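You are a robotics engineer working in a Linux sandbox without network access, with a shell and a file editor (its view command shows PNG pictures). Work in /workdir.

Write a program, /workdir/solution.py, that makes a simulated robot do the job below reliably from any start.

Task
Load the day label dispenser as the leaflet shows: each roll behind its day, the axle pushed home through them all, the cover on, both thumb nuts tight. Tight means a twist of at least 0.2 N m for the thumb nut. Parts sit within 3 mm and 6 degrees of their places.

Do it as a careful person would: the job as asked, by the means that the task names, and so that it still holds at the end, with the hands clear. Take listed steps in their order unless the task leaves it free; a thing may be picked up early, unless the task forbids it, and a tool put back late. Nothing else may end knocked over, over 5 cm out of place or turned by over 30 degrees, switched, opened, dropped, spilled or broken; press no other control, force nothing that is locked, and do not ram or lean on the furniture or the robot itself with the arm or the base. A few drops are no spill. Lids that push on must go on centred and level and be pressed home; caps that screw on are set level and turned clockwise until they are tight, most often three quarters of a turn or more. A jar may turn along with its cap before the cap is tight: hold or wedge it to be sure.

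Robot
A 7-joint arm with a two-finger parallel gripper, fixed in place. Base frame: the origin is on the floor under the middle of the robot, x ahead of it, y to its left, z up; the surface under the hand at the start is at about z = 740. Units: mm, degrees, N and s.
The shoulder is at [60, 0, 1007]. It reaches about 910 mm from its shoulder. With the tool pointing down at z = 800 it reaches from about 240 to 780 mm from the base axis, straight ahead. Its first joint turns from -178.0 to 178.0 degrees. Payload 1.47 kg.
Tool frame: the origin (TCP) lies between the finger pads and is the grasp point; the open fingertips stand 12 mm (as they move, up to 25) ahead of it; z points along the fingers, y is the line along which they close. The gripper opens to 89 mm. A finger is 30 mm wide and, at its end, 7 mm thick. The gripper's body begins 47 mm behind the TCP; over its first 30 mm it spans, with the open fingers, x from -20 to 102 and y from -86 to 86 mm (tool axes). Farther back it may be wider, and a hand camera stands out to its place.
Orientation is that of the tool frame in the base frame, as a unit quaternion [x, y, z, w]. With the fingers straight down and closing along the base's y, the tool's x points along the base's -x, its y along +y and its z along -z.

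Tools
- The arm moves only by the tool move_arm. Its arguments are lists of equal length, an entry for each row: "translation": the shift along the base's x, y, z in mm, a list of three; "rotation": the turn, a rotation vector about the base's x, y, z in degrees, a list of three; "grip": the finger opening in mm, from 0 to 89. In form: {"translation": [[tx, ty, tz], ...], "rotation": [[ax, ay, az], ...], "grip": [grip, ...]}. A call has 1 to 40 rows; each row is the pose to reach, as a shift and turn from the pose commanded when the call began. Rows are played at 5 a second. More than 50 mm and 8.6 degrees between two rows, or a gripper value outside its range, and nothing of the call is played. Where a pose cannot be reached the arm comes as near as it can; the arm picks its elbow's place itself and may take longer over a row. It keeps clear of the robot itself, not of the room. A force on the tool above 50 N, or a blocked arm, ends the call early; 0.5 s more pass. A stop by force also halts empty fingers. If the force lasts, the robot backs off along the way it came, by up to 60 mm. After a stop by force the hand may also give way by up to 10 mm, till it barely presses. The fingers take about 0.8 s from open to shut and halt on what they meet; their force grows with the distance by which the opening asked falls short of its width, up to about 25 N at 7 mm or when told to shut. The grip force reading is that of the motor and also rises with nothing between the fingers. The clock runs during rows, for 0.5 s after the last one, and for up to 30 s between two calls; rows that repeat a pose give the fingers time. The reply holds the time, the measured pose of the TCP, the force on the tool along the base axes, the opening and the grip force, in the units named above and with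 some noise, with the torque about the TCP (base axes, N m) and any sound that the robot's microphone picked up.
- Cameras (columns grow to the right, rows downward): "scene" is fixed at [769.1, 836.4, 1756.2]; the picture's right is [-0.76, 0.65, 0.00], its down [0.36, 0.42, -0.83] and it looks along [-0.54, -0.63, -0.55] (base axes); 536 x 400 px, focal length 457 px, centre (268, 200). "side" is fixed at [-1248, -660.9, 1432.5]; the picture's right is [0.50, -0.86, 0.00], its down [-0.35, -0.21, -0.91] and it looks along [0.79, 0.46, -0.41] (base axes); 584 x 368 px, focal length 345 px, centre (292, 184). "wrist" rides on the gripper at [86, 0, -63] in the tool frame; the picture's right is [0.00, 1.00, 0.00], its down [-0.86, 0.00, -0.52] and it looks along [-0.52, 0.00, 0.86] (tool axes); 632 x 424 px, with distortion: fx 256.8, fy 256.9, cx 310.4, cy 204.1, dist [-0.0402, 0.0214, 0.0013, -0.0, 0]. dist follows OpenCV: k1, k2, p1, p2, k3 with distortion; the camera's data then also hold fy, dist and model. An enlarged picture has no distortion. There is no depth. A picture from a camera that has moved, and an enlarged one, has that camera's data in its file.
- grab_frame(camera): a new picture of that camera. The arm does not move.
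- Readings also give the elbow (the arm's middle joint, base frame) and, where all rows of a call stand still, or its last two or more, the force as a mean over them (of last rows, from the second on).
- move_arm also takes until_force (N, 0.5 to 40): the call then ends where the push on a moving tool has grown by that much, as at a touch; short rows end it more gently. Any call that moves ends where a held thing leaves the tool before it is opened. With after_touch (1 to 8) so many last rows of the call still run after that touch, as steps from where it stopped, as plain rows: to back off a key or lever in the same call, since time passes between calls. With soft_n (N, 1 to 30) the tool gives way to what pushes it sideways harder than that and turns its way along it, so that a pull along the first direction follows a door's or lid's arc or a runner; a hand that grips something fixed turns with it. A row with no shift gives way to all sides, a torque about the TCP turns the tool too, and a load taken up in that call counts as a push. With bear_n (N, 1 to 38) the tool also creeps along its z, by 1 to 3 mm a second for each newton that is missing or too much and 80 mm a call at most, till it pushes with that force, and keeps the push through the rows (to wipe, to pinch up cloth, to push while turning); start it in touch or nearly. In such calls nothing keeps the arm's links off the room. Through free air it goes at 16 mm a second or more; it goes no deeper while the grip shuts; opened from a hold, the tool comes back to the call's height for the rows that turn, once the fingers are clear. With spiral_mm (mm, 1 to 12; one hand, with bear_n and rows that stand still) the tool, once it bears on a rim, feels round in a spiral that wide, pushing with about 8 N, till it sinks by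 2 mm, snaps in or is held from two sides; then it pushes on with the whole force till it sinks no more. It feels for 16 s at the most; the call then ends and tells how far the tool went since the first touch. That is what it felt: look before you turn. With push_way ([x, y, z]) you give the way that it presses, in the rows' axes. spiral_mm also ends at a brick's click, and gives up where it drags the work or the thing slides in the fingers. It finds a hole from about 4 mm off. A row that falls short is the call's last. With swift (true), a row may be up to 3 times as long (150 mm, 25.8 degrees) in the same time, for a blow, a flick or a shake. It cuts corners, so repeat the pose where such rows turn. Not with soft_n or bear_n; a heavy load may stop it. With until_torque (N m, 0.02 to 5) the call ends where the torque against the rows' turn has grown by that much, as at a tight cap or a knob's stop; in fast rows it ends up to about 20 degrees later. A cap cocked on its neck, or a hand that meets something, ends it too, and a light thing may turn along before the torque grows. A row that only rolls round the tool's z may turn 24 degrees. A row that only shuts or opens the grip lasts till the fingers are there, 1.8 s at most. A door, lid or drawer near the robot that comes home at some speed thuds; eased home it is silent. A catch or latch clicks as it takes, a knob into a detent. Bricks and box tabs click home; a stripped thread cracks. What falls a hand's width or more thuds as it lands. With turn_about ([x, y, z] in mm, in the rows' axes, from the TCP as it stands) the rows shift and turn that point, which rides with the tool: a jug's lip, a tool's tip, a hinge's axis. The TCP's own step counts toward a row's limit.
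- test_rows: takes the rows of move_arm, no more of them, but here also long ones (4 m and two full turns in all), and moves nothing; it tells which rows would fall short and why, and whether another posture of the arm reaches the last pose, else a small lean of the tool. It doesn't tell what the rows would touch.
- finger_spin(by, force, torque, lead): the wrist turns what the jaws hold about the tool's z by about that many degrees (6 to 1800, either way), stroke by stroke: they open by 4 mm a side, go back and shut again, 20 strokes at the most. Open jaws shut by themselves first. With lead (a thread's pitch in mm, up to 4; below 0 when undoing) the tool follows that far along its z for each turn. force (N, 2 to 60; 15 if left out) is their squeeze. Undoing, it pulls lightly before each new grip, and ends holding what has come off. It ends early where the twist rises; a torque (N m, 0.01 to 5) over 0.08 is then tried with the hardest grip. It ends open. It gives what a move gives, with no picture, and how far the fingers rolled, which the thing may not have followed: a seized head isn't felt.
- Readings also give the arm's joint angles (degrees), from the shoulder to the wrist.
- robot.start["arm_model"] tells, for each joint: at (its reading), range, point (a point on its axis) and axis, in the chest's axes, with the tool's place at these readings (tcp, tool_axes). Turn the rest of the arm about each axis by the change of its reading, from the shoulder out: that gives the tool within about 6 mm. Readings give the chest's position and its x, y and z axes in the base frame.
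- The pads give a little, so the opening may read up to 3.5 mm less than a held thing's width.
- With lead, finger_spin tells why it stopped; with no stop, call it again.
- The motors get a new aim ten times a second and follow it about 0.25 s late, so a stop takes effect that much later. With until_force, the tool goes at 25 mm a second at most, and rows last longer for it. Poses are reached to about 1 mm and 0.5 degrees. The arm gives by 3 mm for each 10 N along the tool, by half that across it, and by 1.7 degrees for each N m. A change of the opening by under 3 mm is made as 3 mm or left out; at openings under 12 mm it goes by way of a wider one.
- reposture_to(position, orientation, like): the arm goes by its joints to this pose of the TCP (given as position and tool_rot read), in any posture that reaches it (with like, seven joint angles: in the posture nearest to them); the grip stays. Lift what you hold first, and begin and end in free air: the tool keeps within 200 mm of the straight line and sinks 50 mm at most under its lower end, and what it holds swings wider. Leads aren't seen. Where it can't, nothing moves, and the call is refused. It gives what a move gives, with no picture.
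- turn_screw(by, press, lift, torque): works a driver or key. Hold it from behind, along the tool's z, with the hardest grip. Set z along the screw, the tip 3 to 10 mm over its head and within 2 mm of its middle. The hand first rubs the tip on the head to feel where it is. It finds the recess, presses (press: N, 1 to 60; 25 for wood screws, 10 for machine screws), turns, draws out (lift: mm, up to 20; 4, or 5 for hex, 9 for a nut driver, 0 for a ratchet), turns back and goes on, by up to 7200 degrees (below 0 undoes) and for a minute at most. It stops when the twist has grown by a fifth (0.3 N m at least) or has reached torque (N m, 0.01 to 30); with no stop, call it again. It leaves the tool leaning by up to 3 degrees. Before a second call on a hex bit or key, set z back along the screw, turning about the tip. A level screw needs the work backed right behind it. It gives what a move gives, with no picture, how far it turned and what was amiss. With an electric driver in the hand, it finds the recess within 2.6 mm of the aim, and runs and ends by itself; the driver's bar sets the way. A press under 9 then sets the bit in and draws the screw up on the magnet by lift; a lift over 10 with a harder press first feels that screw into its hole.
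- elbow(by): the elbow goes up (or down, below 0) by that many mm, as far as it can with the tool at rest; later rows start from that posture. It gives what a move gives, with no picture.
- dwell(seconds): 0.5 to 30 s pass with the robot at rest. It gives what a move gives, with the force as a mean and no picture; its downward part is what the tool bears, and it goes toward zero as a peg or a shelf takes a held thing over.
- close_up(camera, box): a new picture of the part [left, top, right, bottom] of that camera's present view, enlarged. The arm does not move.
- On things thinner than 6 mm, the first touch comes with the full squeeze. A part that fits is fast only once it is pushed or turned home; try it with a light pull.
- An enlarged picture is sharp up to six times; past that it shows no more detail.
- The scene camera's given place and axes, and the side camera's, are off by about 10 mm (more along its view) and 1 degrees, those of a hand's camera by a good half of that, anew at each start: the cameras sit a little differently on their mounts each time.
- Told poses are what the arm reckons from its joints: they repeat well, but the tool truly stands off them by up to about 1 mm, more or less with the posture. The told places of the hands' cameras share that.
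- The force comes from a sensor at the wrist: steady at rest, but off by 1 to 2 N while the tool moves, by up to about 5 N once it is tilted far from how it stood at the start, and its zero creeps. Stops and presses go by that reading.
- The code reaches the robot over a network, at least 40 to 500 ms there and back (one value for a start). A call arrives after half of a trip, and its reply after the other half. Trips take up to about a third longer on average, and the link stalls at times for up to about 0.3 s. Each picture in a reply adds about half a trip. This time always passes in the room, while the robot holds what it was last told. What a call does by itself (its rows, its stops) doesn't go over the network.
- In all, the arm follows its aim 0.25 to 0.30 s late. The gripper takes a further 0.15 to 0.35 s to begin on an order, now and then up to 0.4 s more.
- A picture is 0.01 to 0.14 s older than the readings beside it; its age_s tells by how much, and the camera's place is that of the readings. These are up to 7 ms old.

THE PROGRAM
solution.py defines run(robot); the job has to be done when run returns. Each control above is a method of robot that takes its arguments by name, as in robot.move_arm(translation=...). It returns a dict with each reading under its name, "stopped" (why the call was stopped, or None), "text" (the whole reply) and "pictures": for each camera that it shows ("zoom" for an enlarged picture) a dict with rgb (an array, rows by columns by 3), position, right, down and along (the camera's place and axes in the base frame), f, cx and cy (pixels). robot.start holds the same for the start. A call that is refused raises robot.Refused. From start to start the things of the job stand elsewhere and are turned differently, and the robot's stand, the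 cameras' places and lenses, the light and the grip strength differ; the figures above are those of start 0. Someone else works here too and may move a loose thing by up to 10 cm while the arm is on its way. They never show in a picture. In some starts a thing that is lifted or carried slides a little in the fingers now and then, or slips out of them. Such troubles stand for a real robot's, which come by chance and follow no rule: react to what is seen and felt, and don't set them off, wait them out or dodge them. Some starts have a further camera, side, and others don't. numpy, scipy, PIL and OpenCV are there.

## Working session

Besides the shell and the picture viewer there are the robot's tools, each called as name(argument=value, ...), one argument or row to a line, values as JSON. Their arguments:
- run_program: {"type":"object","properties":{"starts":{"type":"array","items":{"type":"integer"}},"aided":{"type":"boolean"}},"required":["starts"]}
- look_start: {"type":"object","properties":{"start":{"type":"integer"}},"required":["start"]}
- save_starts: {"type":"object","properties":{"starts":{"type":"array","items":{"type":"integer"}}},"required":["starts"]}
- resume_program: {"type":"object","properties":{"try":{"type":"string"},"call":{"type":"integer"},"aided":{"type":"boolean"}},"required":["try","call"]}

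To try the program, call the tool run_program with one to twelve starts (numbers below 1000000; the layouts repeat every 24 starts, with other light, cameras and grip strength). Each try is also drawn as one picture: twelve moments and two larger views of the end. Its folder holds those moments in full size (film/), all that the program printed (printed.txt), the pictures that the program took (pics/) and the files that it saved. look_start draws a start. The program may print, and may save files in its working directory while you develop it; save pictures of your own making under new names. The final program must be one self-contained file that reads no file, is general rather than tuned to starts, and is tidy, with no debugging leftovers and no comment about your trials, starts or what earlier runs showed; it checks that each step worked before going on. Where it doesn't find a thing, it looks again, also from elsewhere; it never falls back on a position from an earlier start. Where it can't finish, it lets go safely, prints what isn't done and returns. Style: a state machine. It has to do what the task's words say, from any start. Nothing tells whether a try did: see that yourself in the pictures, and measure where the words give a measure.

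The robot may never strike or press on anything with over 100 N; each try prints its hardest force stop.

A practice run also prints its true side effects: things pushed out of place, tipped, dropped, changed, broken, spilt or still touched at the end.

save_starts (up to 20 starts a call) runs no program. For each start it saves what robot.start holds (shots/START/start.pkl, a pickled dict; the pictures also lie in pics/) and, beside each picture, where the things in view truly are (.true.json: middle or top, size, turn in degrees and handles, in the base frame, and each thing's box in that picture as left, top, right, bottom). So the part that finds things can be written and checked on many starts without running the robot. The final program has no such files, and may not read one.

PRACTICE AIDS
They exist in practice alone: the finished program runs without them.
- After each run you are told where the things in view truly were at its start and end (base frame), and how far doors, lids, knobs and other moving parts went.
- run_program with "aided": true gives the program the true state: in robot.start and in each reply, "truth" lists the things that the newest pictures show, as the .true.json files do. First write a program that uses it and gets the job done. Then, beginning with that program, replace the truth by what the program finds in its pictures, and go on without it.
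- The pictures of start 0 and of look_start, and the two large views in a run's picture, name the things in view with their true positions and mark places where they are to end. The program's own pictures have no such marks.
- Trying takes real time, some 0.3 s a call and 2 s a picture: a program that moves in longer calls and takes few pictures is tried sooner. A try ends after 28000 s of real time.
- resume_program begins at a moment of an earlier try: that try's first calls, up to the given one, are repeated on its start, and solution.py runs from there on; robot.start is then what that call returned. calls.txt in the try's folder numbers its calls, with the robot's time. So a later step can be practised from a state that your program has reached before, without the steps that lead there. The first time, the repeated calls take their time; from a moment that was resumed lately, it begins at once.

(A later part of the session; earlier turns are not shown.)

```bash
cd /workdir && cat src/d_spot.py src/e_grips.py src/f_run.py
```

```text
def work_area(view):
    """The pixels that look steeply enough at the table around the dispenser, less its day strip."""
    rows, cols = np.indices(view.free.shape)
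    pixels = np.dstack([cols, rows])
    u, v, _ = view.on_level(pixels, 0.0).transpose(2, 0, 1)
    strip = view.outline(corners((-112, 112), (LABEL_V - 12, LABEL_V + 12), (LABEL_Z,)))
    return view.free & ~strip & (view.rays(pixels)[..., 2] < -0.6) & (u > -560) & (u < 325) & (v > -250) & (v < 430)


def patches(view, mask, smallest):
    """The convex outlines of a mask's patches, without lines and specks under `smallest` mm."""
    scale = view.f / view.camera.origin[2]
    mask = cv2.morphologyEx(mask.astype(np.uint8), cv2.MORPH_CLOSE, disc(5.0 * scale))
    outlines, _ = cv2.findContours(mask, cv2.RETR_EXTERNAL, cv2.CHAIN_APPROX_SIMPLE)
    mask = cv2.morphologyEx(cv2.drawContours(mask, outlines, -1, 1, -1), cv2.MORPH_OPEN, disc(smallest * scale))
    outlines, _ = cv2.findContours(mask, cv2.RETR_EXTERNAL, cv2.CHAIN_APPROX_SIMPLE)
    return [cv2.convexHull(outline).astype(np.float32) for outline in outlines if cv2.contourArea(outline) > 10]


def dark_patches(view, area):
    plain = area & (tray_colour(view) < 0.6)
    return [patch for limit in (0.42, 0.55, 0.68) for patch in patches(view, plain & (view.val < limit), 13.0)]


def centre_of(outline):
    m = cv2.moments(outline)
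    return np.array([m['m10'], m['m01']]) / m['m00']


UPRIGHT = [EZ]
LEVEL = [level(heading) for heading in range(-80, 91, 10)]


def match_patch(view, part, points, patch, axes):
    """The axis with which a round body at rest covers a patch best: (overlap, pose)."""
    best, middle = (0.0, None), centre_of(patch)
    on_cover = part.kind == 'nut' and ground_under(view.on_level(middle, NUT_Z)) > COVER_Z
    for axis in axes:
        pose = axis_frame(view.on_level(middle, NUT_Z if on_cover else 20.0), axis)
        height = KNOB_R if part.kind == 'axle' else part.resting_height(pose)
        pose = Frame(view.on_level(middle, height), pose.axes)
        shape = cv2.convexHull(view.project(pose.out(points)).astype(np.float32))
        shift = middle - centre_of(shape)
        shared = cv2.intersectConvexConvex(shape + shift.astype(np.float32), patch)[0]
        overlap = shared / (cv2.contourArea(shape) + cv2.contourArea(patch) - shared)
        if overlap > best[0]:
            best = (overlap, Frame(view.on_level(middle + shift, height), pose.axes))
    return best


def spot_roll(view, area, part):
    found = []
    for patch in patches(view, area & (part.likeness(view) > (0.2 if part.name == 'black' else 0.4)), 10.0):
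        if part.name in ('brown', 'orange'):
            inside = cv2.fillConvexPoly(np.zeros(area.shape, np.uint8), patch.astype(np.int32), 1).astype(bool)
            if (np.percentile(view.val[inside & (view.sat > 0.1)], 70) > 0.88) != (part.name == 'orange'):
                continue
        found += [match_patch(view, part, part.points, patch, axes) for axes in (LEVEL, UPRIGHT)]
    return [match for match in found if match[0] > 0.35]


def spot_nut(view, area, part):
    found = []
    for patch in dark_patches(view, area):
        overlap, pose = match_patch(view, part, part.points, patch, LEVEL)
        found += [match_patch(view, part, part.points, patch, UPRIGHT), (overlap - 0.1, pose)]
    return [match for match in found if match[0] > 0.5]


def spot_axle(view, area, part):
    """Looks for a knob from which a rod leads away: dark-flanked on the table, colourless on the tray."""
    found = []
    knob = part.solids[0]
    shade, teal = np.log(view.val + 0.1), tray_colour(view)
    headings = np.radians(np.arange(0.0, 360.0, 0.5))[:, None]
    along = np.arange(16.0, 240.0, 4.0)

    def lane(image, start, side):
        x, y = along * np.cos(headings) - side * np.sin(headings), along * np.sin(headings) + side * np.cos(headings)
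        return view.sample(image, view.project(start + np.dstack([x, y, np.broadcast_to(-AXLE_DIP * along, x.shape)])))

    def flank(start, side):
        darker = lane(shade, start, side * 12.0) - np.minimum(lane(shade, start, side * 3.0), lane(shade, start, side * 5.5))
        return np.maximum(darker, 0.3 * (lane(teal, start, side * 12.0) - lane(teal, start, 0.0)) - 0.06)

    for patch in dark_patches(view, area):
        overlap, pose = match_patch(view, part, knob.points - knob.middle, patch, LEVEL)
        if overlap < 0.5:
            continue
        evidence = np.minimum(flank(pose.origin, -1), flank(pose.origin, 1))
        seen = np.isfinite(evidence).mean(1) > 0.55
        score = np.where(seen, np.mean(np.nan_to_num(np.clip(evidence / 0.12, -1, 1), nan=0.4), axis=1), 0.0)
        score = np.convolve(np.tile(score, 3), np.ones(3) / 3, 'same')[len(score):-len(score)]
        axis = level(np.degrees(headings[score.argmax(), 0]))
        on_rest = view.on_level(view.project(pose.origin), AXLE_REST[2])
        if abs(on_rest[1] - AXLE_REST[1]) < 7.0 and abs(axis[1]) < 0.07 and abs(on_rest[0] - knob.middle[0] * axis[0]) < 50.0:
            middle = on_rest - knob.middle[0] * axis
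        else:
            axis = unit(axis - AXLE_DIP * EZ)
            middle = pose.origin - knob.middle[0] * axis
        found.append((score.max(), axis_frame(middle, axis)))
    return [match for match in found if match[0] > 0.3]


def spot_cover(view, area, part):
    """Looks for a bluish rectangle."""
    image = part.likeness(view) * ramp(view.sat, 0.45, 0.3)
    image[view.outline(corners((-WALL_OUT, WALL_OUT), (-30, 30), (0, 60)))] = 0.0
    image[~area] = np.nan
    res, steps = 2.0, np.arange(-400.0, 401.0, 2.0)
    inner = (2 * COVER_HALF[:2] / res).astype(int) | 1
    best = (0.0, None)
    for heading in np.arange(-90.0, 90.0, 2.0):
        frame = flat_frame(view.camera.origin * [1, 1, 0], heading)
        flat = np.nan_to_num(view.plan(image, frame, steps, steps, 16.0), nan=0.4)
        sums = [cv2.boxFilter(flat, -1, tuple(map(int, size)), normalize=False, borderType=cv2.BORDER_CONSTANT)
                for size in (inner, inner + 8)]
        score = (2 * sums[0] - sums[1]) / inner.prod()
        row, col = np.unravel_index(score.argmax(), score.shape)
        if score[row, col] > best[0]:
            best = (score[row, col], Frame(frame.out([steps[col], steps[row], 15.0]), frame.axes))
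    return [best] if best[0] > 0.2 else []


def spot(view, part):
    """Where in an overview the part might be, as (score, pose), the likeliest first."""
    finder = {'roll': spot_roll, 'axle': spot_axle, 'cover': spot_cover, 'nut': spot_nut}[part.kind]
    guesses = []
    for score, pose in sorted(finder(view, work_area(view), part), key=lambda match: -match[0]):
        if not any(part.lies_at(pose, other, 8.0, 30.0) for _, other in guesses):
            guesses.append((score, pose))
    return guesses


WIDTH = {'roll': 2 * ROLL_R, 'axle': 2 * ROD_R, 'cover': 2 * COVER_HALF[1], 'nut': 2 * NUT_R}
SLACK = {'roll': 12.0, 'axle': 14.0, 'cover': 8.0, 'nut': 12.0}
NUT_UPRIGHT = axis_frame(np.zeros(3), EZ).inverse()

Grip = namedtuple('Grip', 'cost tool width')       # the tool's pose in the part's frame, and the part's width there


def pinch(x, bottom, heading, lean, width):
    """The tool with its fingertips over x and their lowest corner at the height `bottom`."""
    tips = Frame([x, 0.0, bottom + 15.0 * abs(np.sin(np.radians(lean)))], attitude(heading, lean))
    return tips.backed(tip_ahead(width))


def nut_pinch(heading, lean):
    """A grip on an upright nut; a leaning one has a corner of the pads at the nut's axis."""
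    ahead = 12.0 * np.clip(lean / 35.0, -1.0, 1.0) * np.cos(np.radians(lean))
    return flat_frame(np.zeros(3), heading).carry(pinch(ahead, 3.0 - NUT_HALF, 0.0, lean, WIDTH['nut']))


def skewed(tool, angle):
    """A grip across the cover, turned about one long edge so that the other finger reaches deeper."""
    edge = np.sign(angle) * COVER_HALF[1] * EY + COVER_HALF[2] * EZ
    return Frame(edge, turn(angle * EX)).carry(tool.moved(-edge))


def in_sight(tool, point):
    return unit(tool.into(point) - LENS) @ LENS_ALONG > np.cos(np.radians(36.0))


@lru_cache(maxsize=None)
def grips(kind):
    """The ways to hold a part for putting it in its place."""
    width = WIDTH[kind]
    if kind == 'roll':
        return [Grip(0.5 * abs(x) + heading / 60.0, pinch(x, -14.0, heading, lean, width), width) for heading in (0, 180)
                for lean in (0, 8, 16, 24, 32, 45, -8, -16, -24, -32, -45) for x in (0, 2, -2, 4, -4, 7, -7)]
    if kind == 'axle':
        return rod_grips(-72, (0, -8, 8, -16, -21, 22), (6.0,))
    if kind == 'cover':
        return edge_grips(range(-75, 76, 15), (0, 7, 14, 21, 28, 35, -7, -14))
    return [Grip(0.0, NUT_UPRIGHT.carry(nut_pinch(0.0, lean)), width) for lean in range(-45, 61, 5)]


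@lru_cache(maxsize=None)
def spare_grips(kind):
    """The ways to hold a part for getting it out of an awkward pose."""
    if kind == 'roll':
        by_faces = [Grip(15.0 + abs(across) - depth, pinch(0.0, -depth, 90, 0, 2 * ROLL_HALF).moved(across * EY), 2 * ROLL_HALF)
                    for depth in (8.0, -2.0) for across in (0.0, 9.0, -9.0)]
        return by_faces + rim_grips((-ROLL_HALF, ROLL_HALF), range(-90, 91, 15), (13.0, 9.0, 5.0), (0, 8, -8), WIDTH[kind])
    if kind == 'nut':
        return rim_grips((-2.5, NUT_HALF), range(-180, 180, 15), (7.0, 4.0, 2.5, 1.0), (0, 5, -5, 10, -10), WIDTH[kind])
    if kind == 'axle':
        return rod_grips(-24, range(-72, 97, 24), (6.0, 3.0))
    return grips(kind) + edge_grips([side * x for side in (1, -1) for x in range(110, 139, 3)], (0, 14, 28, -14))


def rod_grips(best, offsets, depths):
    return [Grip(0.2 * abs(offset) + heading / 30.0 + 5.0 * (depths[0] - depth),
                 pinch(best + offset, -depth, heading, lean, 2 * ROD_R), 2 * ROD_R)
            for heading in (0, 180) for lean in (0, 8, 16, 24, 32, 40, 48, 56, -8, -16, -24) for offset in offsets for depth in depths
            if best + offset - 0.4 * abs(lean) > KNOB_LENGTH - AXLE_HALF + 17.5]


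def edge_grips(offsets, leans):
    """Grips across the cover, best near its middle, with much of the pads on it and the camera seeing one end."""
    edge = np.outer(np.arange(-COVER_HALF[0], COVER_HALF[0]), EX) + EZ
    ways = []
    for side, x, lean, bottom in product((1, -1), offsets, leans, (-7.0, -1.8)):
        tool = pinch(x * side, bottom, 90 - 90 * side, lean, WIDTH['cover'])
        across, _, depth = tool.into(edge).T
        covered = np.sum((np.abs(across) < 15.0) & (depth < tip_ahead(WIDTH['cover'])))
        cost = 0.25 * abs(x) + 3.0 * max(18.0 - covered, 0.0) + 60.0 * (not in_sight(tool, side * COVER_HALF * EX))
        if covered > 5:
            ways += [Grip(cost + 6.0 * abs(skew), skewed(tool, skew), WIDTH['cover']) for skew in (0, 8, -8, 16, -16)]
    return ways


def rim_grips(span, leans, depths, offsets, width):
    """Grips across a round part from any side, whose pads cover enough of its rim's span."""
    middle, line = np.mean(span) * EX, np.linspace(*span, 20) - np.mean(span)
    ways = []
    for R in (attitude(0.0, lean) for lean in leans):
        for depth in depths:
            for offset in offsets:
                covered = np.mean((np.abs(line * R[0, 0] - offset) < 14.0) & (line * R[0, 2] < depth - 1.0))
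                if covered > 0.45:
                    tool = Frame(middle + offset * R[:, 0], R).backed(tip_ahead(width) - depth)
                    ways.append(Grip(60.0 * (1.0 - covered) + 0.5 * abs(offset) + 2.0 * (depths[0] - depth), tool, width))
    return ways


def knob_grips():
    """The ways to hold the axle's knob that keep the fingers off the wall when it is home."""
    return [Grip(0.0, pinch(KNOB_LENGTH - AXLE_HALF - 19.5, -12.0, heading, lean * (1 - heading / 90), 2 * KNOB_R), 2 * KNOB_R)
            for heading in (0, 180) for lean in (0, 10, 20, 30)]


def alike(kind):
    """The turns that leave a part looking the same, as (costs, matrices)."""
    if kind == 'cover':
        return np.array([0.0, 60.0]), np.array([np.eye(3), turn(180.0 * EZ)])
    spins = turn(np.outer(np.arange(-180.0, 180.0, 5.0), EX))
    if kind != 'roll':
        return np.zeros(len(spins)), spins
    return np.repeat([0.0, 60.0], len(spins)), np.vstack([spins, turn(180.0 * EZ) @ spins])


class Spot:
    """A pose at which a part is taken or left, with the ways in and out and what stands around it."""

    def __init__(self, room, kind, pose, obstacles, ways, approach=0.0):
        self.room, self.pose, self.ways, self.approach = room, pose, ways, approach
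        self.obstacles = [distance for distance in obstacles if distance(pose.origin[None])[0] < 420.0]
        self.slack = SLACK[kind]
        self.costs, turns = alike(kind)
        self.axes = pose.axes @ turns
        self.tools, self.best = lru_cache(None)(self.tools), lru_cache(None)(self.best)

    def tools(self, grip):
        """The tool poses within reach that give this grip here, the most upright first: costs, places, orientations."""
        p, R = self.pose.origin + self.axes @ grip.tool.origin, self.axes @ grip.tool.axes
        tilt = np.degrees(np.arccos(np.clip(-R[:, 2, 2], -1.0, 1.0)))
        axes = self.room.axes @ R
        good = (tilt < 62.0) & in_reach(self.room.out(p - self.approach * R[:, :, 2]), axes, 1.0)
        for way in [np.zeros(3)] + self.ways:
            good &= in_reach(self.room.out(p + way), axes, 1.0)
        cramped = np.maximum(300.0 - stretch(self.room.out(p), axes), 0.0)
        cost = self.costs + tilt + 0.03 * np.abs(wrist_roll(self.room.out(p), axes)) + 0.05 * cramped
        order = [i for i in np.argsort(cost) if good[i]]
        return cost[order], p[order], R[order]

    def least(self, grip):
        return self.tools(grip)[0].min(initial=np.inf)

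    def best(self, grip):
        """The best tool pose for this grip, with tight room counted against it: (cost, pose)."""
        costs, p, R = self.tools(grip)
        points = np.vstack([hand_points(grip.width + self.slack), finger_points(grip.width)])
        few = p[:, None] + np.einsum('nij,mj->nmi', R, points[::23])
        roomy = np.all([distance(few).min(1) > 0.3 for distance in self.obstacles], axis=0)
        best = (np.inf, None)
        for i in np.flatnonzero(roomy)[:12]:
            if costs[i] >= best[0]:
                break
            tool = Frame(p[i], R[i])
            gap = clearance(tool.out(points), self.obstacles)
            if gap > 0.3:
                passed = [tool.moved(k * self.ways[0]) for k in (0.25, 0.5)] + [tool.backed(k * self.approach) for k in (0.5, 1.0)]
                gap = min(gap, clearance(np.vstack([pose.out(points) for pose in passed]), self.obstacles))
            if gap > 0.3:
                best = min(best, (costs[i] + 4.0 * max(0.0, 3.5 - gap) ** 2, tool), key=lambda option: option[0])
        return best


def resembles(kind, grip, other):
    """Whether two grips would run into the same things."""
    if kind in ('axle', 'cover'):
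        return abs(grip.tool.origin[0] - other.tool.origin[0]) < 25.0
    return np.abs(grip.tool.axes - other.tool.axes).max() < 0.05


def plan_grip(choices, take, leave):
    """The best grip that works at both spots: (grip, tool where the part is taken, tool where it is left)."""
    best = (400.0, None)
    for grip in sorted(choices, key=lambda grip: grip.cost + take.least(grip) + leave.least(grip)):
        if grip.cost + take.least(grip) + leave.least(grip) >= best[0]:
            break
        take_cost, take_tool = take.best(grip)
        if grip.cost + take_cost + leave.least(grip) < best[0]:
            leave_cost, leave_tool = leave.best(grip)
            if grip.cost + take_cost + leave_cost < best[0]:
                best = (grip.cost + take_cost + leave_cost, (grip, take_tool, leave_tool))
    return best[1]


def run(robot):
    job, state = Job(robot), 'locate'
    while state != 'done':
        try:
            state = getattr(job, state)()
        except (Trouble, robot.Refused) as trouble:
            state = job.setback(trouble, 'recover') if state != 'give_up' else 'done'
```

```bash
cd /workdir && sed -n 1,370p src/e_job.py
```

```text
SEAT_AXLE = axis_frame([AXLE_HALF - KNOB_LENGTH - WALL_OUT, 0.0, BORE_Z], EX)
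AXLE_AT_BORE = -WALL_OUT - AXLE_HALF       # the axle's middle when its tip is at the wall
AXLE_BORNE = -96.0                         # from here on the dispenser bears it without the hand
NUT_START_Z, THREAD_PITCH = 98.0, 1.0
WAIT = {'roll': 84.0, 'axle': 40.0, 'cover': 26.0, 'nut': 18.0}
LIFT, APPROACH = 60.0, 55.0
SNUG, TIGHT = 0.1, 0.2                     # N m: a nut that has reached the cover, and one that is tight

STATIONS = [(-280, 40), (-50, 170), (30, -70), (-300, 230), (170, 170), (-430, -30), (190, -60), (-80, 320)]
STANDS = {
    'roll': [axis_frame([u, v, 30.0], EX) for u in (-210, -250, -290, -330, -370) for v in (35, -51)]
    + [axis_frame([u, v, ROLL_R], EX) for u in (-140, -80, -200, -20) for v in (120, 170, 230)],
    'axle': [axis_frame([u, v, 8.0], level(heading) - AXLE_DIP * EZ) for u in (-60, -140, 0) for v in (170, 220)
             for heading in (0, 180, 30, 150, -30, -150, 60, 120, -60, -120)],
    'cover': [flat_frame([0.0, -101.0, 15.0], 0.0)] + [flat_frame([u, 180.0, 3.0], 0.0) for u in (-60, 0)],
    'nut': [axis_frame([u, v, NUT_HALF], EZ) for u in (-150, -90, -210) for v in (160, 220)],
}
HALFWAY = {     # poses on the way to a stand, for a part that cannot get there in one grip
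    'roll': [axis_frame([u, v, ROLL_HALF], EZ) for u in (-200, -140, -260, -80) for v in (150, 210)],
    'nut': [axis_frame([u, v, NUT_R + 3.0], side * EX) for u in (-200, -130, -270) for v in (150, 210) for side in (1, -1)],
}
LOOSE = {'roll': (8, 8, 1, 1, 1, 8), 'axle': (8, 8, 1, 0.01, 0.1, 3),        # how far a part may be from where it was seen
         'cover': (10, 10, 2, 1, 5, 3), 'nut': (8, 8, 1, 0.5, 0.5, 8)}
LIKELY = {'roll': 0.65, 'axle': 0.3, 'cover': 0.45, 'nut': 0.6}              # the score in an overview that earns a closer look
SURE = {'roll': 0.65, 'axle': 0.75, 'cover': 0.8, 'nut': 0.7}                 # the share of its outline that must be found
SEATED = {'roll': (200.0, 0.0, (5, 5, 1, 0.1, 2, 6)),                        # for a part in its place: the distance and
          'axle': (190.0, 0.35, (10, 2.5, 1, 0.01, 0.1, 0.1)),               # slant of the look, and how far it may be off
          'cover': (260.0, 0.0, (6, 6, 0.5, 1, 1, 2)), 'nut': (190.0, 0.6, (1, 1, 7, 0.1, 0.1, 0.1))}
REDO = {'roll': 'take', 'axle': 'push_axle', 'cover': 'take', 'nut': 'tighten'}
MOST_SETBACKS = 10


def ring(radius, count=6):
    return [radius * level(360.0 * k / count) for k in range(count)]


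def in_bore(pose):
    """Whether the axle at this pose has its tip inside the dispenser."""
    u, v, z = pose.out(AXLE_HALF * EX)
    return pose.axes[0, 0] > 0.97 and -WALL_OUT - 8.0 < u < WALL_OUT + 15.0 and np.hypot(v, z - BORE_Z) < 20.0


def sure(part, pose):
    """The share of its outline that proves a part found; of a loose axle, some of the rod must show too."""
    return SURE[part.kind] + 0.2 * (part.kind == 'axle' and not in_bore(pose))


class Job:
    """The state machine: each state is a method that returns the next state's name."""

    def __init__(self, robot):
        self.robot = robot
        self.hand = Hand(robot)
        self.eye = Eye(robot, self.hand)
        self.frame = None
        self.axle = Part('axle', 'axle', SEAT_AXLE)
        self.cover = Part('cover', 'cover', flat_frame(COVER_Z * EZ, 0.0))
        self.parts = ([Part('roll', day, axis_frame([u, 0.0, BORE_Z], EX)) for day, u in zip(DAYS, BAY_U)]
                      + [self.axle, self.cover]
                      + [Part('nut', end, axis_frame([u, 0.0, NUT_Z], EZ)) for end, u in (('MON', STUD_U), ('SUN', -STUD_U))])
        self.part = None        # the part that is being fitted
        self.grip = None        # the way in which the hand takes it
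        self.held = None        # its pose in the tool frame while the hand holds it
        self.source = None      # the pose in which the hand took it
        self.target = None      # the pose in which the hand is to leave it
        self.stand = None       # where it is to be set aside, if it cannot go straight to its place
        self.traces = []        # what the last survey showed that might be the part
        self.inspected = False
        self.setbacks = {}

    # Moving, in the dispenser's frame.

    @property
    def tool(self):
        return self.frame.holding(self.hand.frame)

    @property
    def aim(self):
        return self.frame.holding(Frame(self.hand.aim_p, self.hand.aim_R))

    def reaches(self, tool, margin=0.0):
        pose = self.frame.carry(tool)
        return in_reach(pose.origin, pose.axes, margin)

    def others(self, but):
        """Distance functions for all parts whose places are known."""
        return [part.distance for part in self.parts if part.pose is not None and part is not but]

    def obstacles(self, but=None):
        """The fixtures, the parts and the leaflet, which stands behind the cover and the part at hand."""
        foot = EASEL_FOOT
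        for part, room in ((self.cover, 26.0), (self.part, 4.0)):
            if part is not None and part.pose is not None:
                foot = min(foot, (part.pose.out(part.points) @ (EY + EASEL_SLOPE * EZ)).min() - room)
        return FIXTURES + [easel(foot)] + self.others(but)

    def to(self, tool, **options):
        """Goes straight to a tool pose; tells whether it got there."""
        pose = self.frame.carry(tool)
        arrived = self.hand.line(pose.origin, pose.axes, **options)
        self.check_hold()
        return arrived

    def move(self, tool, **options):
        """Goes straight to a tool pose where nothing should be in the way."""
        if not self.to(tool, **options):
            raise Trouble('the hand was stopped: %s' % (self.hand.reply['stopped'] or 'out of reach'))

    def touch(self, tool, force, step):
        """Goes toward a tool pose until something firm is in the way; gives the distance left."""
        for _ in range(4):
            start = self.aim.origin
            if self.to(tool, step=step, until_force=force):
                return 0.0
            if np.linalg.norm(self.aim.origin - start) < 2.0:
                break
            step = min(step, 1.0)
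        return float(np.linalg.norm(tool.origin - self.aim.origin))

    def go(self, tool, grip=None, lowest=140.0):
        """Travels to a tool pose, just high enough for the hand and what it holds to pass over everything."""
        if self.hand.tangled and self.held is None:
            self.hand.untangle()
        pose = self.frame.carry(tool)
        points = hand_points(max(self.hand.width, grip or 0.0))[::4]
        if self.held is not None:
            points = np.vstack([points, self.held.out(self.part.skin)])
        obstacles = self.obstacles(self.part if self.held is not None else None)
        for height in lowest + np.arange(0.0, 150.0, 25.0):
            legs = self.hand.route(pose.origin, pose.axes, self.frame.origin[2] + height)
            swept = np.vstack([Frame(p, R).out(points) for p, R in legs[0][-1:] + legs[1]])
            if clearance(self.frame.into(swept), obstacles) > 16.0:
                break
        self.hand.travel(legs, grip)
        self.check_hold()

    def check_hold(self):
        if self.held is not None and not self.hand.squeezing:
            raise Trouble('the %s has left the fingers' % self.part)

    def vantage(self, target, distance, sight=-EZ, heading=None, off_axis=12.0):
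        """A safe tool pose that shows the target, as nearly along `sight` as can be."""
        outward = azimuth(self.frame.out(target)) - self.frame.heading
        sight = unit(np.asarray(sight, float))
        wanted, weight = (self.tool.heading, 0.08) if heading is None else (heading, 0.5)
        options = []
        for roll in range(-135, 136, 15):
            for lean in range(-10, 61, 10):
                for side in (-20, -10, 0, 10, 20):
                    R = attitude(outward + roll, lean, side)
                    tool = Frame(viewpoint(target, distance, R, off_axis), R)
                    if self.reaches(tool, 3.0):
                        pose = self.frame.carry(tool)
                        off = np.degrees(np.arccos(np.clip(unit(target - tool.out(LENS)) @ sight, -1, 1)))
                        options.append((off + weight * abs(wrap(outward + roll - wanted)) + 0.2 * abs(side)
                                        + strain(pose.origin, pose.axes), tool))
        for _, tool in sorted(options, key=lambda option: option[0]):
            if tool.origin[2] > 105.0 and clearance(tool.out(hand_points(OPEN)), self.obstacles()) > 25.0:
                return tool
        raise Trouble('no place from which to look')

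    # Looking at parts.

    def view_of(self, part, pose, margin):
        """A picture enlarged to where the part should be."""
        return self.eye.look(part.around(pose, margin))

    def measure(self, part, guess, view, spread, axes=np.eye(3), pivot=None, sides=3):
        """Fits the part to the view: (pose, share of its outline found)."""
        return fit_outline(part, guess, [view], spread, FIXTURES + self.others(part), axes, pivot, sides)

    def plausible(self, part, guess, view):
        """Whether the part could lie at the guess and be seen there."""
        point = part.focus(guess)[None]
        return (clearance(point, FIXTURES[:4] + self.others(part)) > 0.0 and (point[0, 2] < COVER_Z or self.cover.done)
                and not hidden(point, view.camera.origin, self.others(part))[0])

    def confirm(self, part, guess):
        """Enlarges a likely place in an overview: the part's pose if it is there, and not just drawn on the leaflet."""
        point = part.focus(guess)
        if (point[1] < EASEL_FOOT and part is not self.cover) or any(np.linalg.norm(point - p) < 15.0 for p in part.missed_at):
            return None
        pose, share = self.measure(part, guess, self.view_of(part, guess, 15.0), LOOSE[part.kind])
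        nested = any(part.lies_at(pose, nest, 12.0, 15.0) for nest in self.nests(part))
        clear = nested or clearance(pose.out(part.skin), FIXTURES[:4]) > -6.0
        return pose if share > sure(part, pose) + 0.05 and clear else None

    def examine(self, part, guess):
        """Views a place from three sides: the pose of the part if it lies there, in whatever way."""
        views, box = [], part.around(guess, 25.0)
        for side in ring(0.55, 3):
            self.go(self.vantage(box.mean(0), 160.0 + 0.6 * np.ptp(box, axis=0).max(), side - EZ), OPEN)
            views.append(self.eye.look(box))
        self.hand.raise_elbow()
        pose, share = fit_anyhow(part, guess, views, FIXTURES + self.others(part))
        clear = clearance(pose.origin[None], FIXTURES[-1:] + self.others(part)) > 0.0
        return pose if share > sure(part, pose) - 0.1 and clear else None

    def nests(self, part):
        """The poses in which the part may rest in the dispenser, its own place first."""
        if part.kind == 'axle':
            return [part.seat.moved(-back * EX) for back in range(0, 106, 15)]
        return [part.seat] + [other.seat for other in self.parts if other.kind == part.kind and other is not part and not other.done]

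    def seated(self, part):
        """Looks at the part's place, from other sides if need be; tells whether it sits right."""
        distance, slant, spread = SEATED[part.kind]
        part.lost_at, part.pose = part.seat.origin, None
        for across in (0.0, 0.45, -0.45):
            self.go(self.vantage(part.focus(part.seat), distance, (slant, across, -1.0)))
            pose, share = self.measure(part, part.seat, self.view_of(part, part.seat, 12.0), spread)
            if share > SURE[part.kind] - 0.1:
                part.pose = pose
                if part.lies_at(pose, part.seat):
                    return True
        if part.pose is None:
            raise Trouble('the %s is not seen in its place' % part)
        return False

    def look_before_taking(self, part):
        """Measures the part from close above; a roll or nut keeps its known height if the picture allows that."""
        view = self.view_of(part, part.pose, 12.0)
        spread = np.array(LOOSE[part.kind], float)
        pose, share = self.measure(part, part.pose, view, spread + 8.0 * np.eye(6)[2])
        if share < SURE[part.kind]:
            part.missed_at.append(part.focus(part.pose))
            raise Trouble('the %s is no longer where it was' % part)
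        drop = pose.origin[2] - part.pose.origin[2]
        if part.kind in ('roll', 'nut') and abs(drop) < 6.0:
            ray = pose.origin - view.camera.origin
            pose, _ = self.measure(part, pose.moved(-drop * ray / ray[2]), view, (2, 2, 0.1, 0.5, 0.5, 3))
        part.pose = pose

    def look_in_hand(self):
        """Measures how the part lies between the fingers now: as it was taken, sunk, or slid and tipped."""
        part, tool = self.part, self.tool
        taken, pivot = tool.carry(self.held), tool.out(EZ * (tip_ahead(self.hand.width) - 6.0))
        plumb = tool.spun(np.degrees(np.arctan2(*-tool.axes[2, ::2])) * EY).axes
        view = self.view_of(part, taken.moved(-4.0 * EZ), 15.0)
        best = (0.5, taken)
        for doubt, sunk, spread in ((0.0, 0.0, (3, 1.5, 3, 0.3, 1, 0.3)), (0.1, 9.0, (3, 1.5, 9, 0.3, 1, 0.3)),
                                    (0.16, 0.0, (12, 1.5, 12, 0.3, 4 if part.kind == 'roll' else 20, 0.3))):
            if best[0] < 1.0 - doubt:
                pose, share = self.measure(part, taken.moved(sunk * plumb[:, 2]), view, spread, plumb, pivot, 2)
                best = max(best, (share - doubt, pose), key=lambda fit: fit[0])
        self.held = self.squared(tool.holding(best[1]))

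    def tool_for(self, goal):
        """The tool pose that brings the held part to the goal with the least turn from the planned one."""
        rough = Frame(goal.origin, self.target.axes @ self.held.axes)
        exact = Frame(goal.origin, turn(self.part.turn_onto(rough, goal)) @ rough.axes)
        return exact.carry(self.held.inverse())

    # States: getting one's bearings.

    def locate(self):
        """Finds the day strip, first from where the hand stands, then from above."""
        hand = self.hand
        everywhere = np.arange(0.0, 360.0, 5.0)

        def search():
            view = self.eye.look()
            return find_strip(view, np.append(view.camera.origin[:2], TABLE_NOMINAL), 600.0, everywhere, 4.0)

        score, guess = search()
        first = azimuth(guess.origin if score > 0.12 else hand.p)
        radius = np.linalg.norm((guess.origin - SHOULDER)[:2]) if score > 0.35 else 560.0
        for offset in (0, 35, -35, 70, -70, 105, -105):
            p = SHOULDER + np.clip(radius - 80.0, 420.0, 600.0) * level(first + offset)
            p[2] = TABLE_NOMINAL + 345.0
            hand.travel(hand.route(p, attitude(first + offset, 25.0), p[2]), OPEN)
            hand.raise_elbow()
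            score, guess = search()
            if score > 0.45:
                view = self.eye.look(guess.out(corners((-170, 170), (-10, 100), (BASE_TOP,))))
                score, frame = find_strip(view, guess.origin, 170.0, guess.heading + np.arange(-6, 7), 1.5)
                if score > 0.5:
                    self.frame = frame
                    return 'calibrate'
        raise Trouble('the dispenser was not found')

    def calibrate(self):
        """Views the day strip from all round, for the camera's mount and the dispenser's frame."""
        strip = np.array([0.0, LABEL_V, BASE_TOP])
        outward = wrap(azimuth(self.frame.origin) - self.frame.heading)
        views, guesses = [], []
        for roll, distance, sight, off_axis in ((0, 230, (0, -0.1, -1), 5), (60, 330, (0.5, 0, -1), 18),
                                                (130, 210, (0, -0.6, -1), 0), (90, 220, (-0.4, -0.1, -1), 12),
                                                (0, 320, (0, 0.2, -1), 22), (-60, 210, (0.3, -0.5, -1), 10),
                                                (-130, 300, (0, -0.3, -1), 5), (-90, 220, (0, 0.1, -1), 15)):
            self.go(self.vantage(strip, distance, sight, outward + roll, off_axis), lowest=220.0)
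            view = self.eye.look(self.frame.out(corners((-120, 120), (25, 63), (BASE_TOP,))))
            score, guess = find_strip(view, self.frame.out(strip * [1, 1, 0]), 125.0,
                                      self.frame.heading + np.arange(-3, 3.1, 0.5), 1.0)
            if score > 0.2 and np.linalg.norm(guess.origin - self.frame.origin) < 60.0:
                views.append(view)
                guesses.append(guess)
        if len(views) < 5:
            raise Trouble('the day strip was not seen from enough sides')
        mount, frame, share, shift = calibrate(views, guesses)
        if share < 0.6 or shift > 3.0:
            raise Trouble('the views of the day strip do not agree')
        self.eye.mount, self.eye.within, self.frame = mount, frame, frame
        return 'choose'

    def choose(self):
        """Picks the next part in the leaflet's order, and what to do about it."""
        part = self.part = next((part for part in self.parts if not part.done), None)
        if part in (self.axle, None) and not self.inspected:
            return 'inspect'
        if part is None:
            return 'finish'
        if part.pose is None:
            return 'survey'
        if part.cramped:
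            return 'drag'
        if part.kind == 'axle':
            return 'push_axle' if in_bore(part.pose) else 'take'
        if part.kind == 'nut':
            return 'tighten' if part.lies_at(part.pose, part.seat, 9.0, 15.0) else 'take'
        return 'check' if part.lies_at(part.pose, part.seat) else 'take'

    def survey(self):
        """Looks over the table, station by station, for all parts whose places are not known."""
        wanted, tries = self.part, self.setbacks.get(self.part, 0)
        stations = [np.array([u, v, 0.0]) + min(tries // 2, 1) * 60.0 * level(130.0 * tries) for u, v in STATIONS]
        if wanted.lost_at is not None:
            stations.insert(0, wanted.lost_at * [1, 1, 0])
        self.traces = []
        for number, station in enumerate(stations):
            missing = [part for part in self.parts if part.pose is None]
            if not missing or (wanted not in missing and number > 3):
                break
            self.go(self.vantage(station, 400.0, off_axis=10.0), OPEN, lowest=200.0)
            self.eye.tint = None
            view = self.eye.look()
            self.eye.tint = view.white
            for part in missing:
                spotted = [(score, pose) for score, pose in spot(view, part) if self.plausible(part, pose, view)]
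                guesses = [pose for score, pose in spotted if score > LIKELY[part.kind]][:8]
                if part is wanted:
                    self.traces += spotted
                    if part.lost_at is not None and np.hypot(*station[:2]) < 260.0:
                        guesses += self.nests(part)[:None if part.kind == 'axle' else 1]
                part.pose = next(filter(None, (self.confirm(part, guess) for guess in guesses)), None)
        return 'search' if wanted.pose is None or wanted.lost_at is not None else 'choose'

    def search(self):
        """Looks closely at a part that has strayed, or at the likeliest traces of it."""
        part = self.part
        if part.pose is not None:
            if not (in_bore(part.pose) if part is self.axle else part.lies_at(part.pose, part.seat, 9.0, 15.0)):
                part.pose = self.examine(part, part.pose) or part.pose
            return 'choose'
        places = []
        for _, guess in sorted(self.traces, key=lambda trace: -trace[0]):
            if len(places) < 5 and all(np.linalg.norm(part.focus(guess) - place) > 35.0 for place in places):
                places.append(part.focus(guess))
                part.pose = self.examine(part, guess)
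                if part.pose is not None:
                    return 'choose'
        raise Trouble('the %s was not found' % part)

    # States: handling.

    def plan(self, part):
        """How to take the part and where to: (grip, tool at the part, tool at the goal, the stand if it needs one)."""
        kind, obstacles = part.kind, self.obstacles(part)
```

```bash
cd /workdir && sed -n 371,730p src/e_job.py
```

```text
        def place(pose, *ways, approach=0.0):
            return Spot(self.frame, kind, pose, obstacles, list(ways), approach)

        def untried(choices):
            return [grip for grip in choices if not any(resembles(kind, grip, bad) for bad in part.bad_grips)]

        start, up = place(part.pose, LIFT * EZ, approach=APPROACH), WAIT[kind] * EZ
        if kind == 'axle':
            back = (AXLE_AT_BORE - 12.0 - AXLE_BORNE) * EX
            seat = place(axis_frame([AXLE_BORNE, 0.0, BORE_Z], EX), up, back, back + up)
        else:
            seat = place(part.seat, up, up + 10.0 * EZ)
        way = plan_grip(untried(grips(kind)), start, seat)
        if way is not None:
            return way + (None,)
        for stand in STANDS[kind] + HALFWAY.get(kind, []):
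            if clearance(stand.out(part.skin), self.others(part)) > 15.0 and not part.lies_at(part.pose, stand, 15.0, 20.0):
                aside = place(stand, LIFT * EZ, approach=APPROACH)
                way = plan_grip(untried(spare_grips(kind)), start, aside)
                if way is not None and (stand not in STANDS[kind] or plan_grip(grips(kind), aside, seat) is not None):
                    return way + (stand,)
        part.cramped, part.bad_grips = not part.bad_grips, []
        raise Trouble('the %s cannot be reached where it lies' % part)

    def take(self):
        """Measures the part from close above, grips it and lifts it."""
        part = self.part
        self.grip, tool, _, _ = self.plan(part)
        for _ in range(3):
            hover, opening = tool.backed(APPROACH + 20.0), min(self.grip.width + 30.0, OPEN)
            if not self.reaches(hover) or clearance(hover.out(hand_points(opening)), self.obstacles()) < 3.0:
                hover = tool.moved(LIFT * EZ)
            self.go(hover, opening)
            self.look_before_taking(part)
            planned, (self.grip, tool, self.target, self.stand) = tool, self.plan(part)
            if np.linalg.norm(turn_between(planned.axes, tool.axes)) < 25.0 and np.linalg.norm(planned.origin - tool.origin) < 25.0:
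                break
        else:
            self.go(tool.moved(LIFT * EZ))
        self.source = tool
        self.close_on(tool)
        self.move(self.aim.moved(LIFT * EZ), step=10.0, until_force=15.0)
        if self.stand is None:
            return 'fit_' + part.kind
        part.bad_grips = []
        return self.setback('the %s needs a better grip' % part, 'set_aside')

    def bad_grip(self, reason):
        """A trouble for which the grip may be to blame, so that the next try takes another."""
        self.part.bad_grips.append(self.grip)
        return Trouble(reason % self.part)

    def close_on(self, tool):
        """Comes down on the part along the fingers and closes them on it."""
        self.move(tool.backed(APPROACH), step=15.0, rest=2, grip=self.grip.width + SLACK[self.part.kind])
        if self.touch(tool, 5.0, 4.0) > 2.0:
            raise self.bad_grip('the fingers met something beside the %s')
        self.hand.set_grip(0.0)
        if abs(self.hand.width - self.grip.width + 0.5) > 3.0:
            raise Trouble('the fingers did not close on the %s' % self.part)
        self.held = self.squared(self.aim.holding(self.part.pose))

    def squared(self, held):
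        """The part's pose in the tool frame once the flat pads have centred and aligned it."""
        along = held.axes[:, 0]
        aligned = unit(along * ([0, 1, 0] if abs(along[1]) > 0.7 else [1, 0, 1]))
        return Frame(held.origin * [1, 0, 1], turn(np.degrees(np.cross(along, aligned))) @ held.axes)

    def let_go(self, rise=LIFT):
        """Opens the fingers just enough and draws them up."""
        self.part.pose, self.held = self.tool.carry(self.held), None
        self.hand.set_grip(self.hand.width + SLACK[self.part.kind])
        self.move(self.aim.moved(rise * EZ), step=10.0, until_force=10.0)

    def lower_onto(self, goal, force, slack, shifts):
        """Brings the held part down on its goal, trying the shifts in turn until it sinks to within `slack`."""
        up = WAIT[self.part.kind] * EZ
        self.go(self.tool_for(goal).moved(up))
        for shift in shifts:
            self.look_in_hand()
            tool = self.tool_for(goal.moved(shift))
            if not (self.reaches(tool, -6.0) and self.reaches(tool.moved(up), -6.0)):
                raise Trouble('the %s has turned too far in the fingers' % self.part)
            self.move(tool.moved(up), step=5.0, rest=1)
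            self.hand.trim()
            if self.touch(tool.moved((slack + 2.0) * EZ), force, 2.5) < 1.0:
                self.to(tool.moved(-3.0 * EZ), step=1.0, until_force=force)
                if self.tool.origin[2] - tool.origin[2] < slack:
                    return
            self.move(tool.moved(up), step=8.0, rest=1)
        raise self.bad_grip('the %s did not go down into its place')

    def set_aside(self):
        """Puts the part down where it can be taken again in a better grip."""
        tool = self.tool_for(self.stand)
        self.go(tool.moved(LIFT * EZ))
        self.touch(tool.moved(12.0 * EZ), 3.0, 5.0)
        self.touch(tool.moved(-4.0 * EZ), 3.0, 1.5)
        self.let_go()
        self.part.pose = self.stand.moved(-3.0 * EZ) if self.stand in HALFWAY['nut'] else self.stand
        return 'take'

    def drag(self):
        """Presses the fingertips on a part that no grip reaches, and draws it toward free room."""
        part, opening = self.part, 13.0
        part.cramped = False
        with suppress(Trouble):
            self.plan(part)
            return 'take'
        part.cramped = False
        points, walls = part.pose.out(part.skin), FIXTURES[:4] + [easel(EASEL_FOOT)] + self.others(part)
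        shift = max(ring(30.0, 12), key=lambda shift: sum(clearance(points + k * shift, walls) for k in (0.5, 1.0)))
        top = (part.focus(part.pose) + 0.3 * shift * (part is self.cover)) * [1, 1, 0] + points[:, 2].max() * EZ
        for lean, heading in product((0, 15, 30, 45), range(0, 360, 30)):
            tool = flat_frame(top, heading).carry(pinch(-15.0 * np.sign(lean), 0.0, 0.0, lean, opening))
            way = [tool.moved(k * shift + z * EZ) for k in (0, 1) for z in (-10.0, LIFT)]
            swept = np.vstack([pose.out(hand_points(opening)) for pose in way])
            if all(self.reaches(pose, 2.0) for pose in way) and clearance(swept, walls + FIXTURES[4:6]) > 3.0:
                break
        else:
            raise Trouble('there is no room for the hand over the %s' % part)
        self.go(tool.moved(30.0 * EZ), opening)
        self.touch(tool.moved((5.0 - top[2]) * EZ), 4.0, 1.5)
        self.to(self.aim.moved(shift), step=1.0, bear_n=5.0, push_way=[0.0, 0.0, -1.0])
        self.hand.resync(self.hand.reply)
        self.move(self.aim.moved(LIFT * EZ), step=10.0)
        part.lose()
        return 'choose'

    def check(self):
        """Makes sure that the part sits in its place."""
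        part = self.part
        part.done = self.inspected = False
        if not self.seated(part):
            return self.setback('the %s does not sit right' % part, REDO[part.kind])
        part.done = True
        return 'choose'

    def fit_roll(self):
        self.lower_onto(self.part.seat, 3.0, 3.0, [k * EX for k in (0.0, 1.5, -1.5)])
        self.let_go()
        return 'check'

    def fit_axle(self):
        """Feels for the bore with the axle's tip and slides the axle in until the fingers near the wall."""
        def at(u, v=0.0, z=0.0):
            return self.tool_for(axis_frame([u, v, BORE_Z + z], EX))

        before = AXLE_AT_BORE - 12.0
        self.go(at(before, z=WAIT['axle']))
        self.move(at(before), step=10.0, rest=1)
        self.hand.trim()
        for v, z in [(0, 0), (0, 3), (0, -3), (0, 6), (0, -6), (3, 0), (-3, 0), (0, 9), (0, -9), (0, 12), (0, -12)]:
            self.move(at(before, v, z), step=3.0)
            if self.touch(at(AXLE_AT_BORE + 14.0, v, z), 3.0, 1.5) < 1.0:
                break
            self.move(at(before, v, z), step=4.0)
        else:
            raise Trouble('the axle did not find the bore')
        grip_at = self.held.inverse().origin * [1, 0, 0]
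        self.held = self.held.carry(Frame(grip_at, turn(np.degrees(z / (AXLE_HALF - grip_at[0])) * (self.held.axes.T @ (self.aim.axes.T @ EY))))
                                    .carry(Frame(-grip_at, np.eye(3))))
        points, depth = hand_points(WIDTH['axle'] + SLACK['axle']), AXLE_BORNE
        while depth < -45.0 and clearance(at(depth + 1.0).out(points), self.obstacles(self.axle)) > 3.0:
            depth += 1.0
        self.move(at(AXLE_AT_BORE + 14.0), step=1.0, until_force=10.0)
        if self.touch(at(depth), 6.0, 5.0) > depth - AXLE_BORNE + 1.0:
            raise Trouble('the axle is blocked inside the dispenser')
        self.let_go()
        return 'push_axle'

    def push_axle(self):
        """Takes the axle by its knob, levels it and pushes it into the far bore."""
        axle = self.axle
        bore, home = np.array([-STUD_U, 0.0, BORE_Z - 0.7]), axle.seat.origin[0]

        def plan(pose):
            ends = [Spot(self.frame, 'axle', p, self.obstacles(axle), [LIFT * EZ]) for p in (pose, axle.seat)]
            way = plan_grip(knob_grips(), *ends)
            if way is None:
                raise Trouble('the knob of the axle cannot be reached')
            return way

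        if axle.pose.origin[0] < home - 25.0:
            along = EX - (bore[2] - BORE_Z + CORE_R - ROD_R) / (axle.pose.origin[0] + AXLE_HALF - bore[0]) * EZ
            guess = axis_frame(bore + (axle.pose.origin[0] - bore[0]) * along, along)
            self.go(plan(guess)[1].backed(70.0), 60.0)
            axle.pose, share = self.measure(axle, guess, self.view_of(axle, guess, 12.0), (10, 2.5, 1, 0.01, 0.5, 2), pivot=bore)
            if share < 0.6:
                raise Trouble('the knob of the axle is not seen at the bore')
        else:
            self.go(plan(axle.pose)[1].backed(70.0), 60.0)
        self.grip, tool, self.target = plan(axle.pose)
        self.close_on(tool)
        start = axle.pose.origin[0]
        for rise in (0.0, 0.7, -0.7, 1.4, -1.4, 2.1, 2.8):
            along = unit(EX + np.radians(rise) * EZ)

            def at(u):
                return self.tool_for(axis_frame(bore - 0.3 * EZ + (u - bore[0]) * along, along))

            self.move(at(start), step=1.0, rest=1, until_force=15.0)
            self.touch(at(max(start, home - 14.0)), 6.0, 3.0)
            start = home - 16.0
            if self.touch(at(home + 4.0), 6.0, 1.0) < 7.0:
                break
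        else:
            raise Trouble('the axle did not enter the far bore')
        self.move(self.aim.moved((self.tool.origin - self.aim.origin) * EX), step=1.0, rest=1)
        self.let_go()
        return 'check'

    def fit_cover(self):
        self.lower_onto(self.cover.seat, 4.0, 3.0, [np.zeros(3)] + ring(2.2))
        self.let_go()
        return 'check'

    def fit_nut(self):
        self.lower_onto(self.part.seat.moved((NUT_START_Z - NUT_Z) * EZ), 3.0, 2.5, [np.zeros(3)] + ring(2.0))
        return 'tighten'

    def strokes(self, nut):
        """The lean and the first and last heading for turning a nut clockwise as far as the arm can at a time."""
        outward = azimuth(self.frame.out(nut.seat.origin)) - self.frame.heading
        points, obstacles = hand_points(WIDTH['nut'] + SLACK['nut'])[::2], self.obstacles(nut)
        for lean in range(0, 61, 5):
            def fits(roll):
                tools = [nut_pinch(outward + roll, lean).moved(nut.seat.origin + z * EZ) for z in (0.0, 20.0)]
                return all(self.reaches(tool, 2.0) for tool in tools) and clearance(tools[0].out(points), obstacles) > 1.0

            if fits(0):
                first, last = (next((roll - step for roll in range(step, 25 * step, step) if not fits(roll)), 24 * step)
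                               for step in (5, -5))
                if first - last >= 70:
                    return lean, outward + first, outward + last
        raise Trouble('the %s cannot be turned from here' % nut)

    def tighten(self):
        """Runs the nut down its stud, stroke by stroke, and on until it holds the twist and the pads slip on it."""
        nut, hand, width = self.part, self.hand, WIDTH['nut']
        lean, first, last = self.strokes(nut)
        if self.held is not None:
            self.let_go(20.0)
        turned = 0.0

        def at(heading):
            z = max(NUT_START_Z - THREAD_PITCH * turned / 360.0, NUT_Z) - NUT_Z
            return nut_pinch(heading, lean).moved(nut.seat.origin + z * EZ)

        def sweep(start, end, pace, rest=0, **options):
            headings = list(np.linspace(start, end, int(np.ceil(abs(end - start) / pace)) + 1)[1:]) + [end] * rest
            poses = [self.frame.carry(at(heading)) for heading in headings]
            return hand.play([(pose.origin, pose.axes) for pose in poses], **options)

        def twist():
            return (hand.moment + np.cross(hand.p - self.frame.out(nut.seat.origin), hand.force) / 1000.0)[2]

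        self.go(at(first).moved(20.0 * EZ), width + SLACK['nut'], lowest=0.0)
        if self.touch(at(first), 5.0, 3.0) > 2.0:
            raise Trouble('the fingers met something beside the %s' % nut)
        snug, twists = False, []
        while turned < 3600.0 and (len(twists) < 12 or sum(max(t - TIGHT, 0.0) for t in twists) < 0.5):
            zero = twist()
            hand.set_grip(0.0)
            if abs(hand.width - width + 0.5) > 3.0:
                raise Trouble('the %s is not on its stud' % nut)
            if snug:
                heading, felt = first, []
                while heading - 10.0 >= max(last, first - 140.0):
                    if not sweep(heading, heading - 10.0, 3.5):
                        raise Trouble('the hand was stopped at the %s' % nut)
                    heading -= 10.0
                    felt.append(twist() - zero)
                snug = max(felt) > SNUG
                twists = twists + felt if snug else []
            else:
                snug = not sweep(first, last, 8.0, until_torque=0.15)
                heading = last + (self.tool.heading - last + 30.0) % 360.0 - 30.0 if snug else last
            turned += first - heading
            hand.set_grip(width + SLACK['nut'])
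            sweep(heading, first, 8.0, rest=2)
        if sum(t > TIGHT for t in twists) < 3:
            raise Trouble('the %s does not come tight' % nut)
        self.move(self.aim.moved(LIFT * EZ), step=10.0, until_force=10.0)
        return 'check'

    def inspect(self):
        """Looks once more at the rolls before the axle goes in, and at the axle and the nuts in the end."""
        for part in self.parts:
            if part.done and (part.kind in ('axle', 'nut') or not self.axle.done and part.kind == 'roll'):
                self.part = part
                state = self.check()
                if not part.done:
                    return state
        self.inspected = True
        return 'choose'

    # States: setbacks and the end.

    def setback(self, reason, then):
        """Counts a setback against the part at hand; gives the state to go on with."""
        print('Setback: %s.' % reason)
        self.setbacks[self.part] = self.setbacks.get(self.part, 0) + 1
        self.inspected = False
        return then if self.setbacks[self.part] <= MOST_SETBACKS else 'give_up'

    def draw_up(self):
        """Opens the fingers if they press on something that is not held, and lifts the hand out of the work."""
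        if self.held is None and self.hand.squeezing:
            self.hand.set_grip(self.hand.width + 10.0)
        if self.hand.p[2] < TABLE_NOMINAL + 160.0:
            self.hand.shift(LIFT * EZ, step=8.0, until_force=10.0)

    def recover(self):
        """Frees the hand; a part that is still held goes back to where it was taken, else all loose parts are sought anew."""
        part = self.part
        self.hand.feel()
        if self.held is not None:
            pose = self.tool.carry(self.held)
            if not self.hand.squeezing:
                part.pose, self.held = pose, None
            elif part.kind == 'axle' and in_bore(pose):
                if pose.origin[0] > AXLE_BORNE - 1.0:
                    self.let_go()
                    return 'choose'
                self.move(self.aim.moved((AXLE_AT_BORE - 20.0 - pose.origin[0]) * EX), step=4.0, until_force=15.0)
        self.draw_up()
        self.hand.raise_elbow()
        if self.held is not None:
            self.target, self.stand = self.source, part.pose
            return 'set_aside'
        if part is None:
            return 'locate'
        for loose in self.parts:
            if not loose.done:
                loose.lose()
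        return 'choose'

    def give_up(self):
        """Puts down what the hand still holds and leaves the rest as it is."""
        try:
            if self.recover() == 'set_aside':
                self.set_aside()
        except (Trouble, self.robot.Refused):
            if self.held is not None:
                self.hand.shift(-300.0 * EZ, step=5.0, until_force=3.0)
                self.held = None
            self.draw_up()
        print('Not done: %s.' % ', '.join(str(part) for part in self.parts if not part.done))
        return 'done'

    def finish(self):
        self.go(self.vantage(np.zeros(3), 400.0), OPEN, lowest=200.0)
        print('The dispenser is loaded.')
        return 'done'
```

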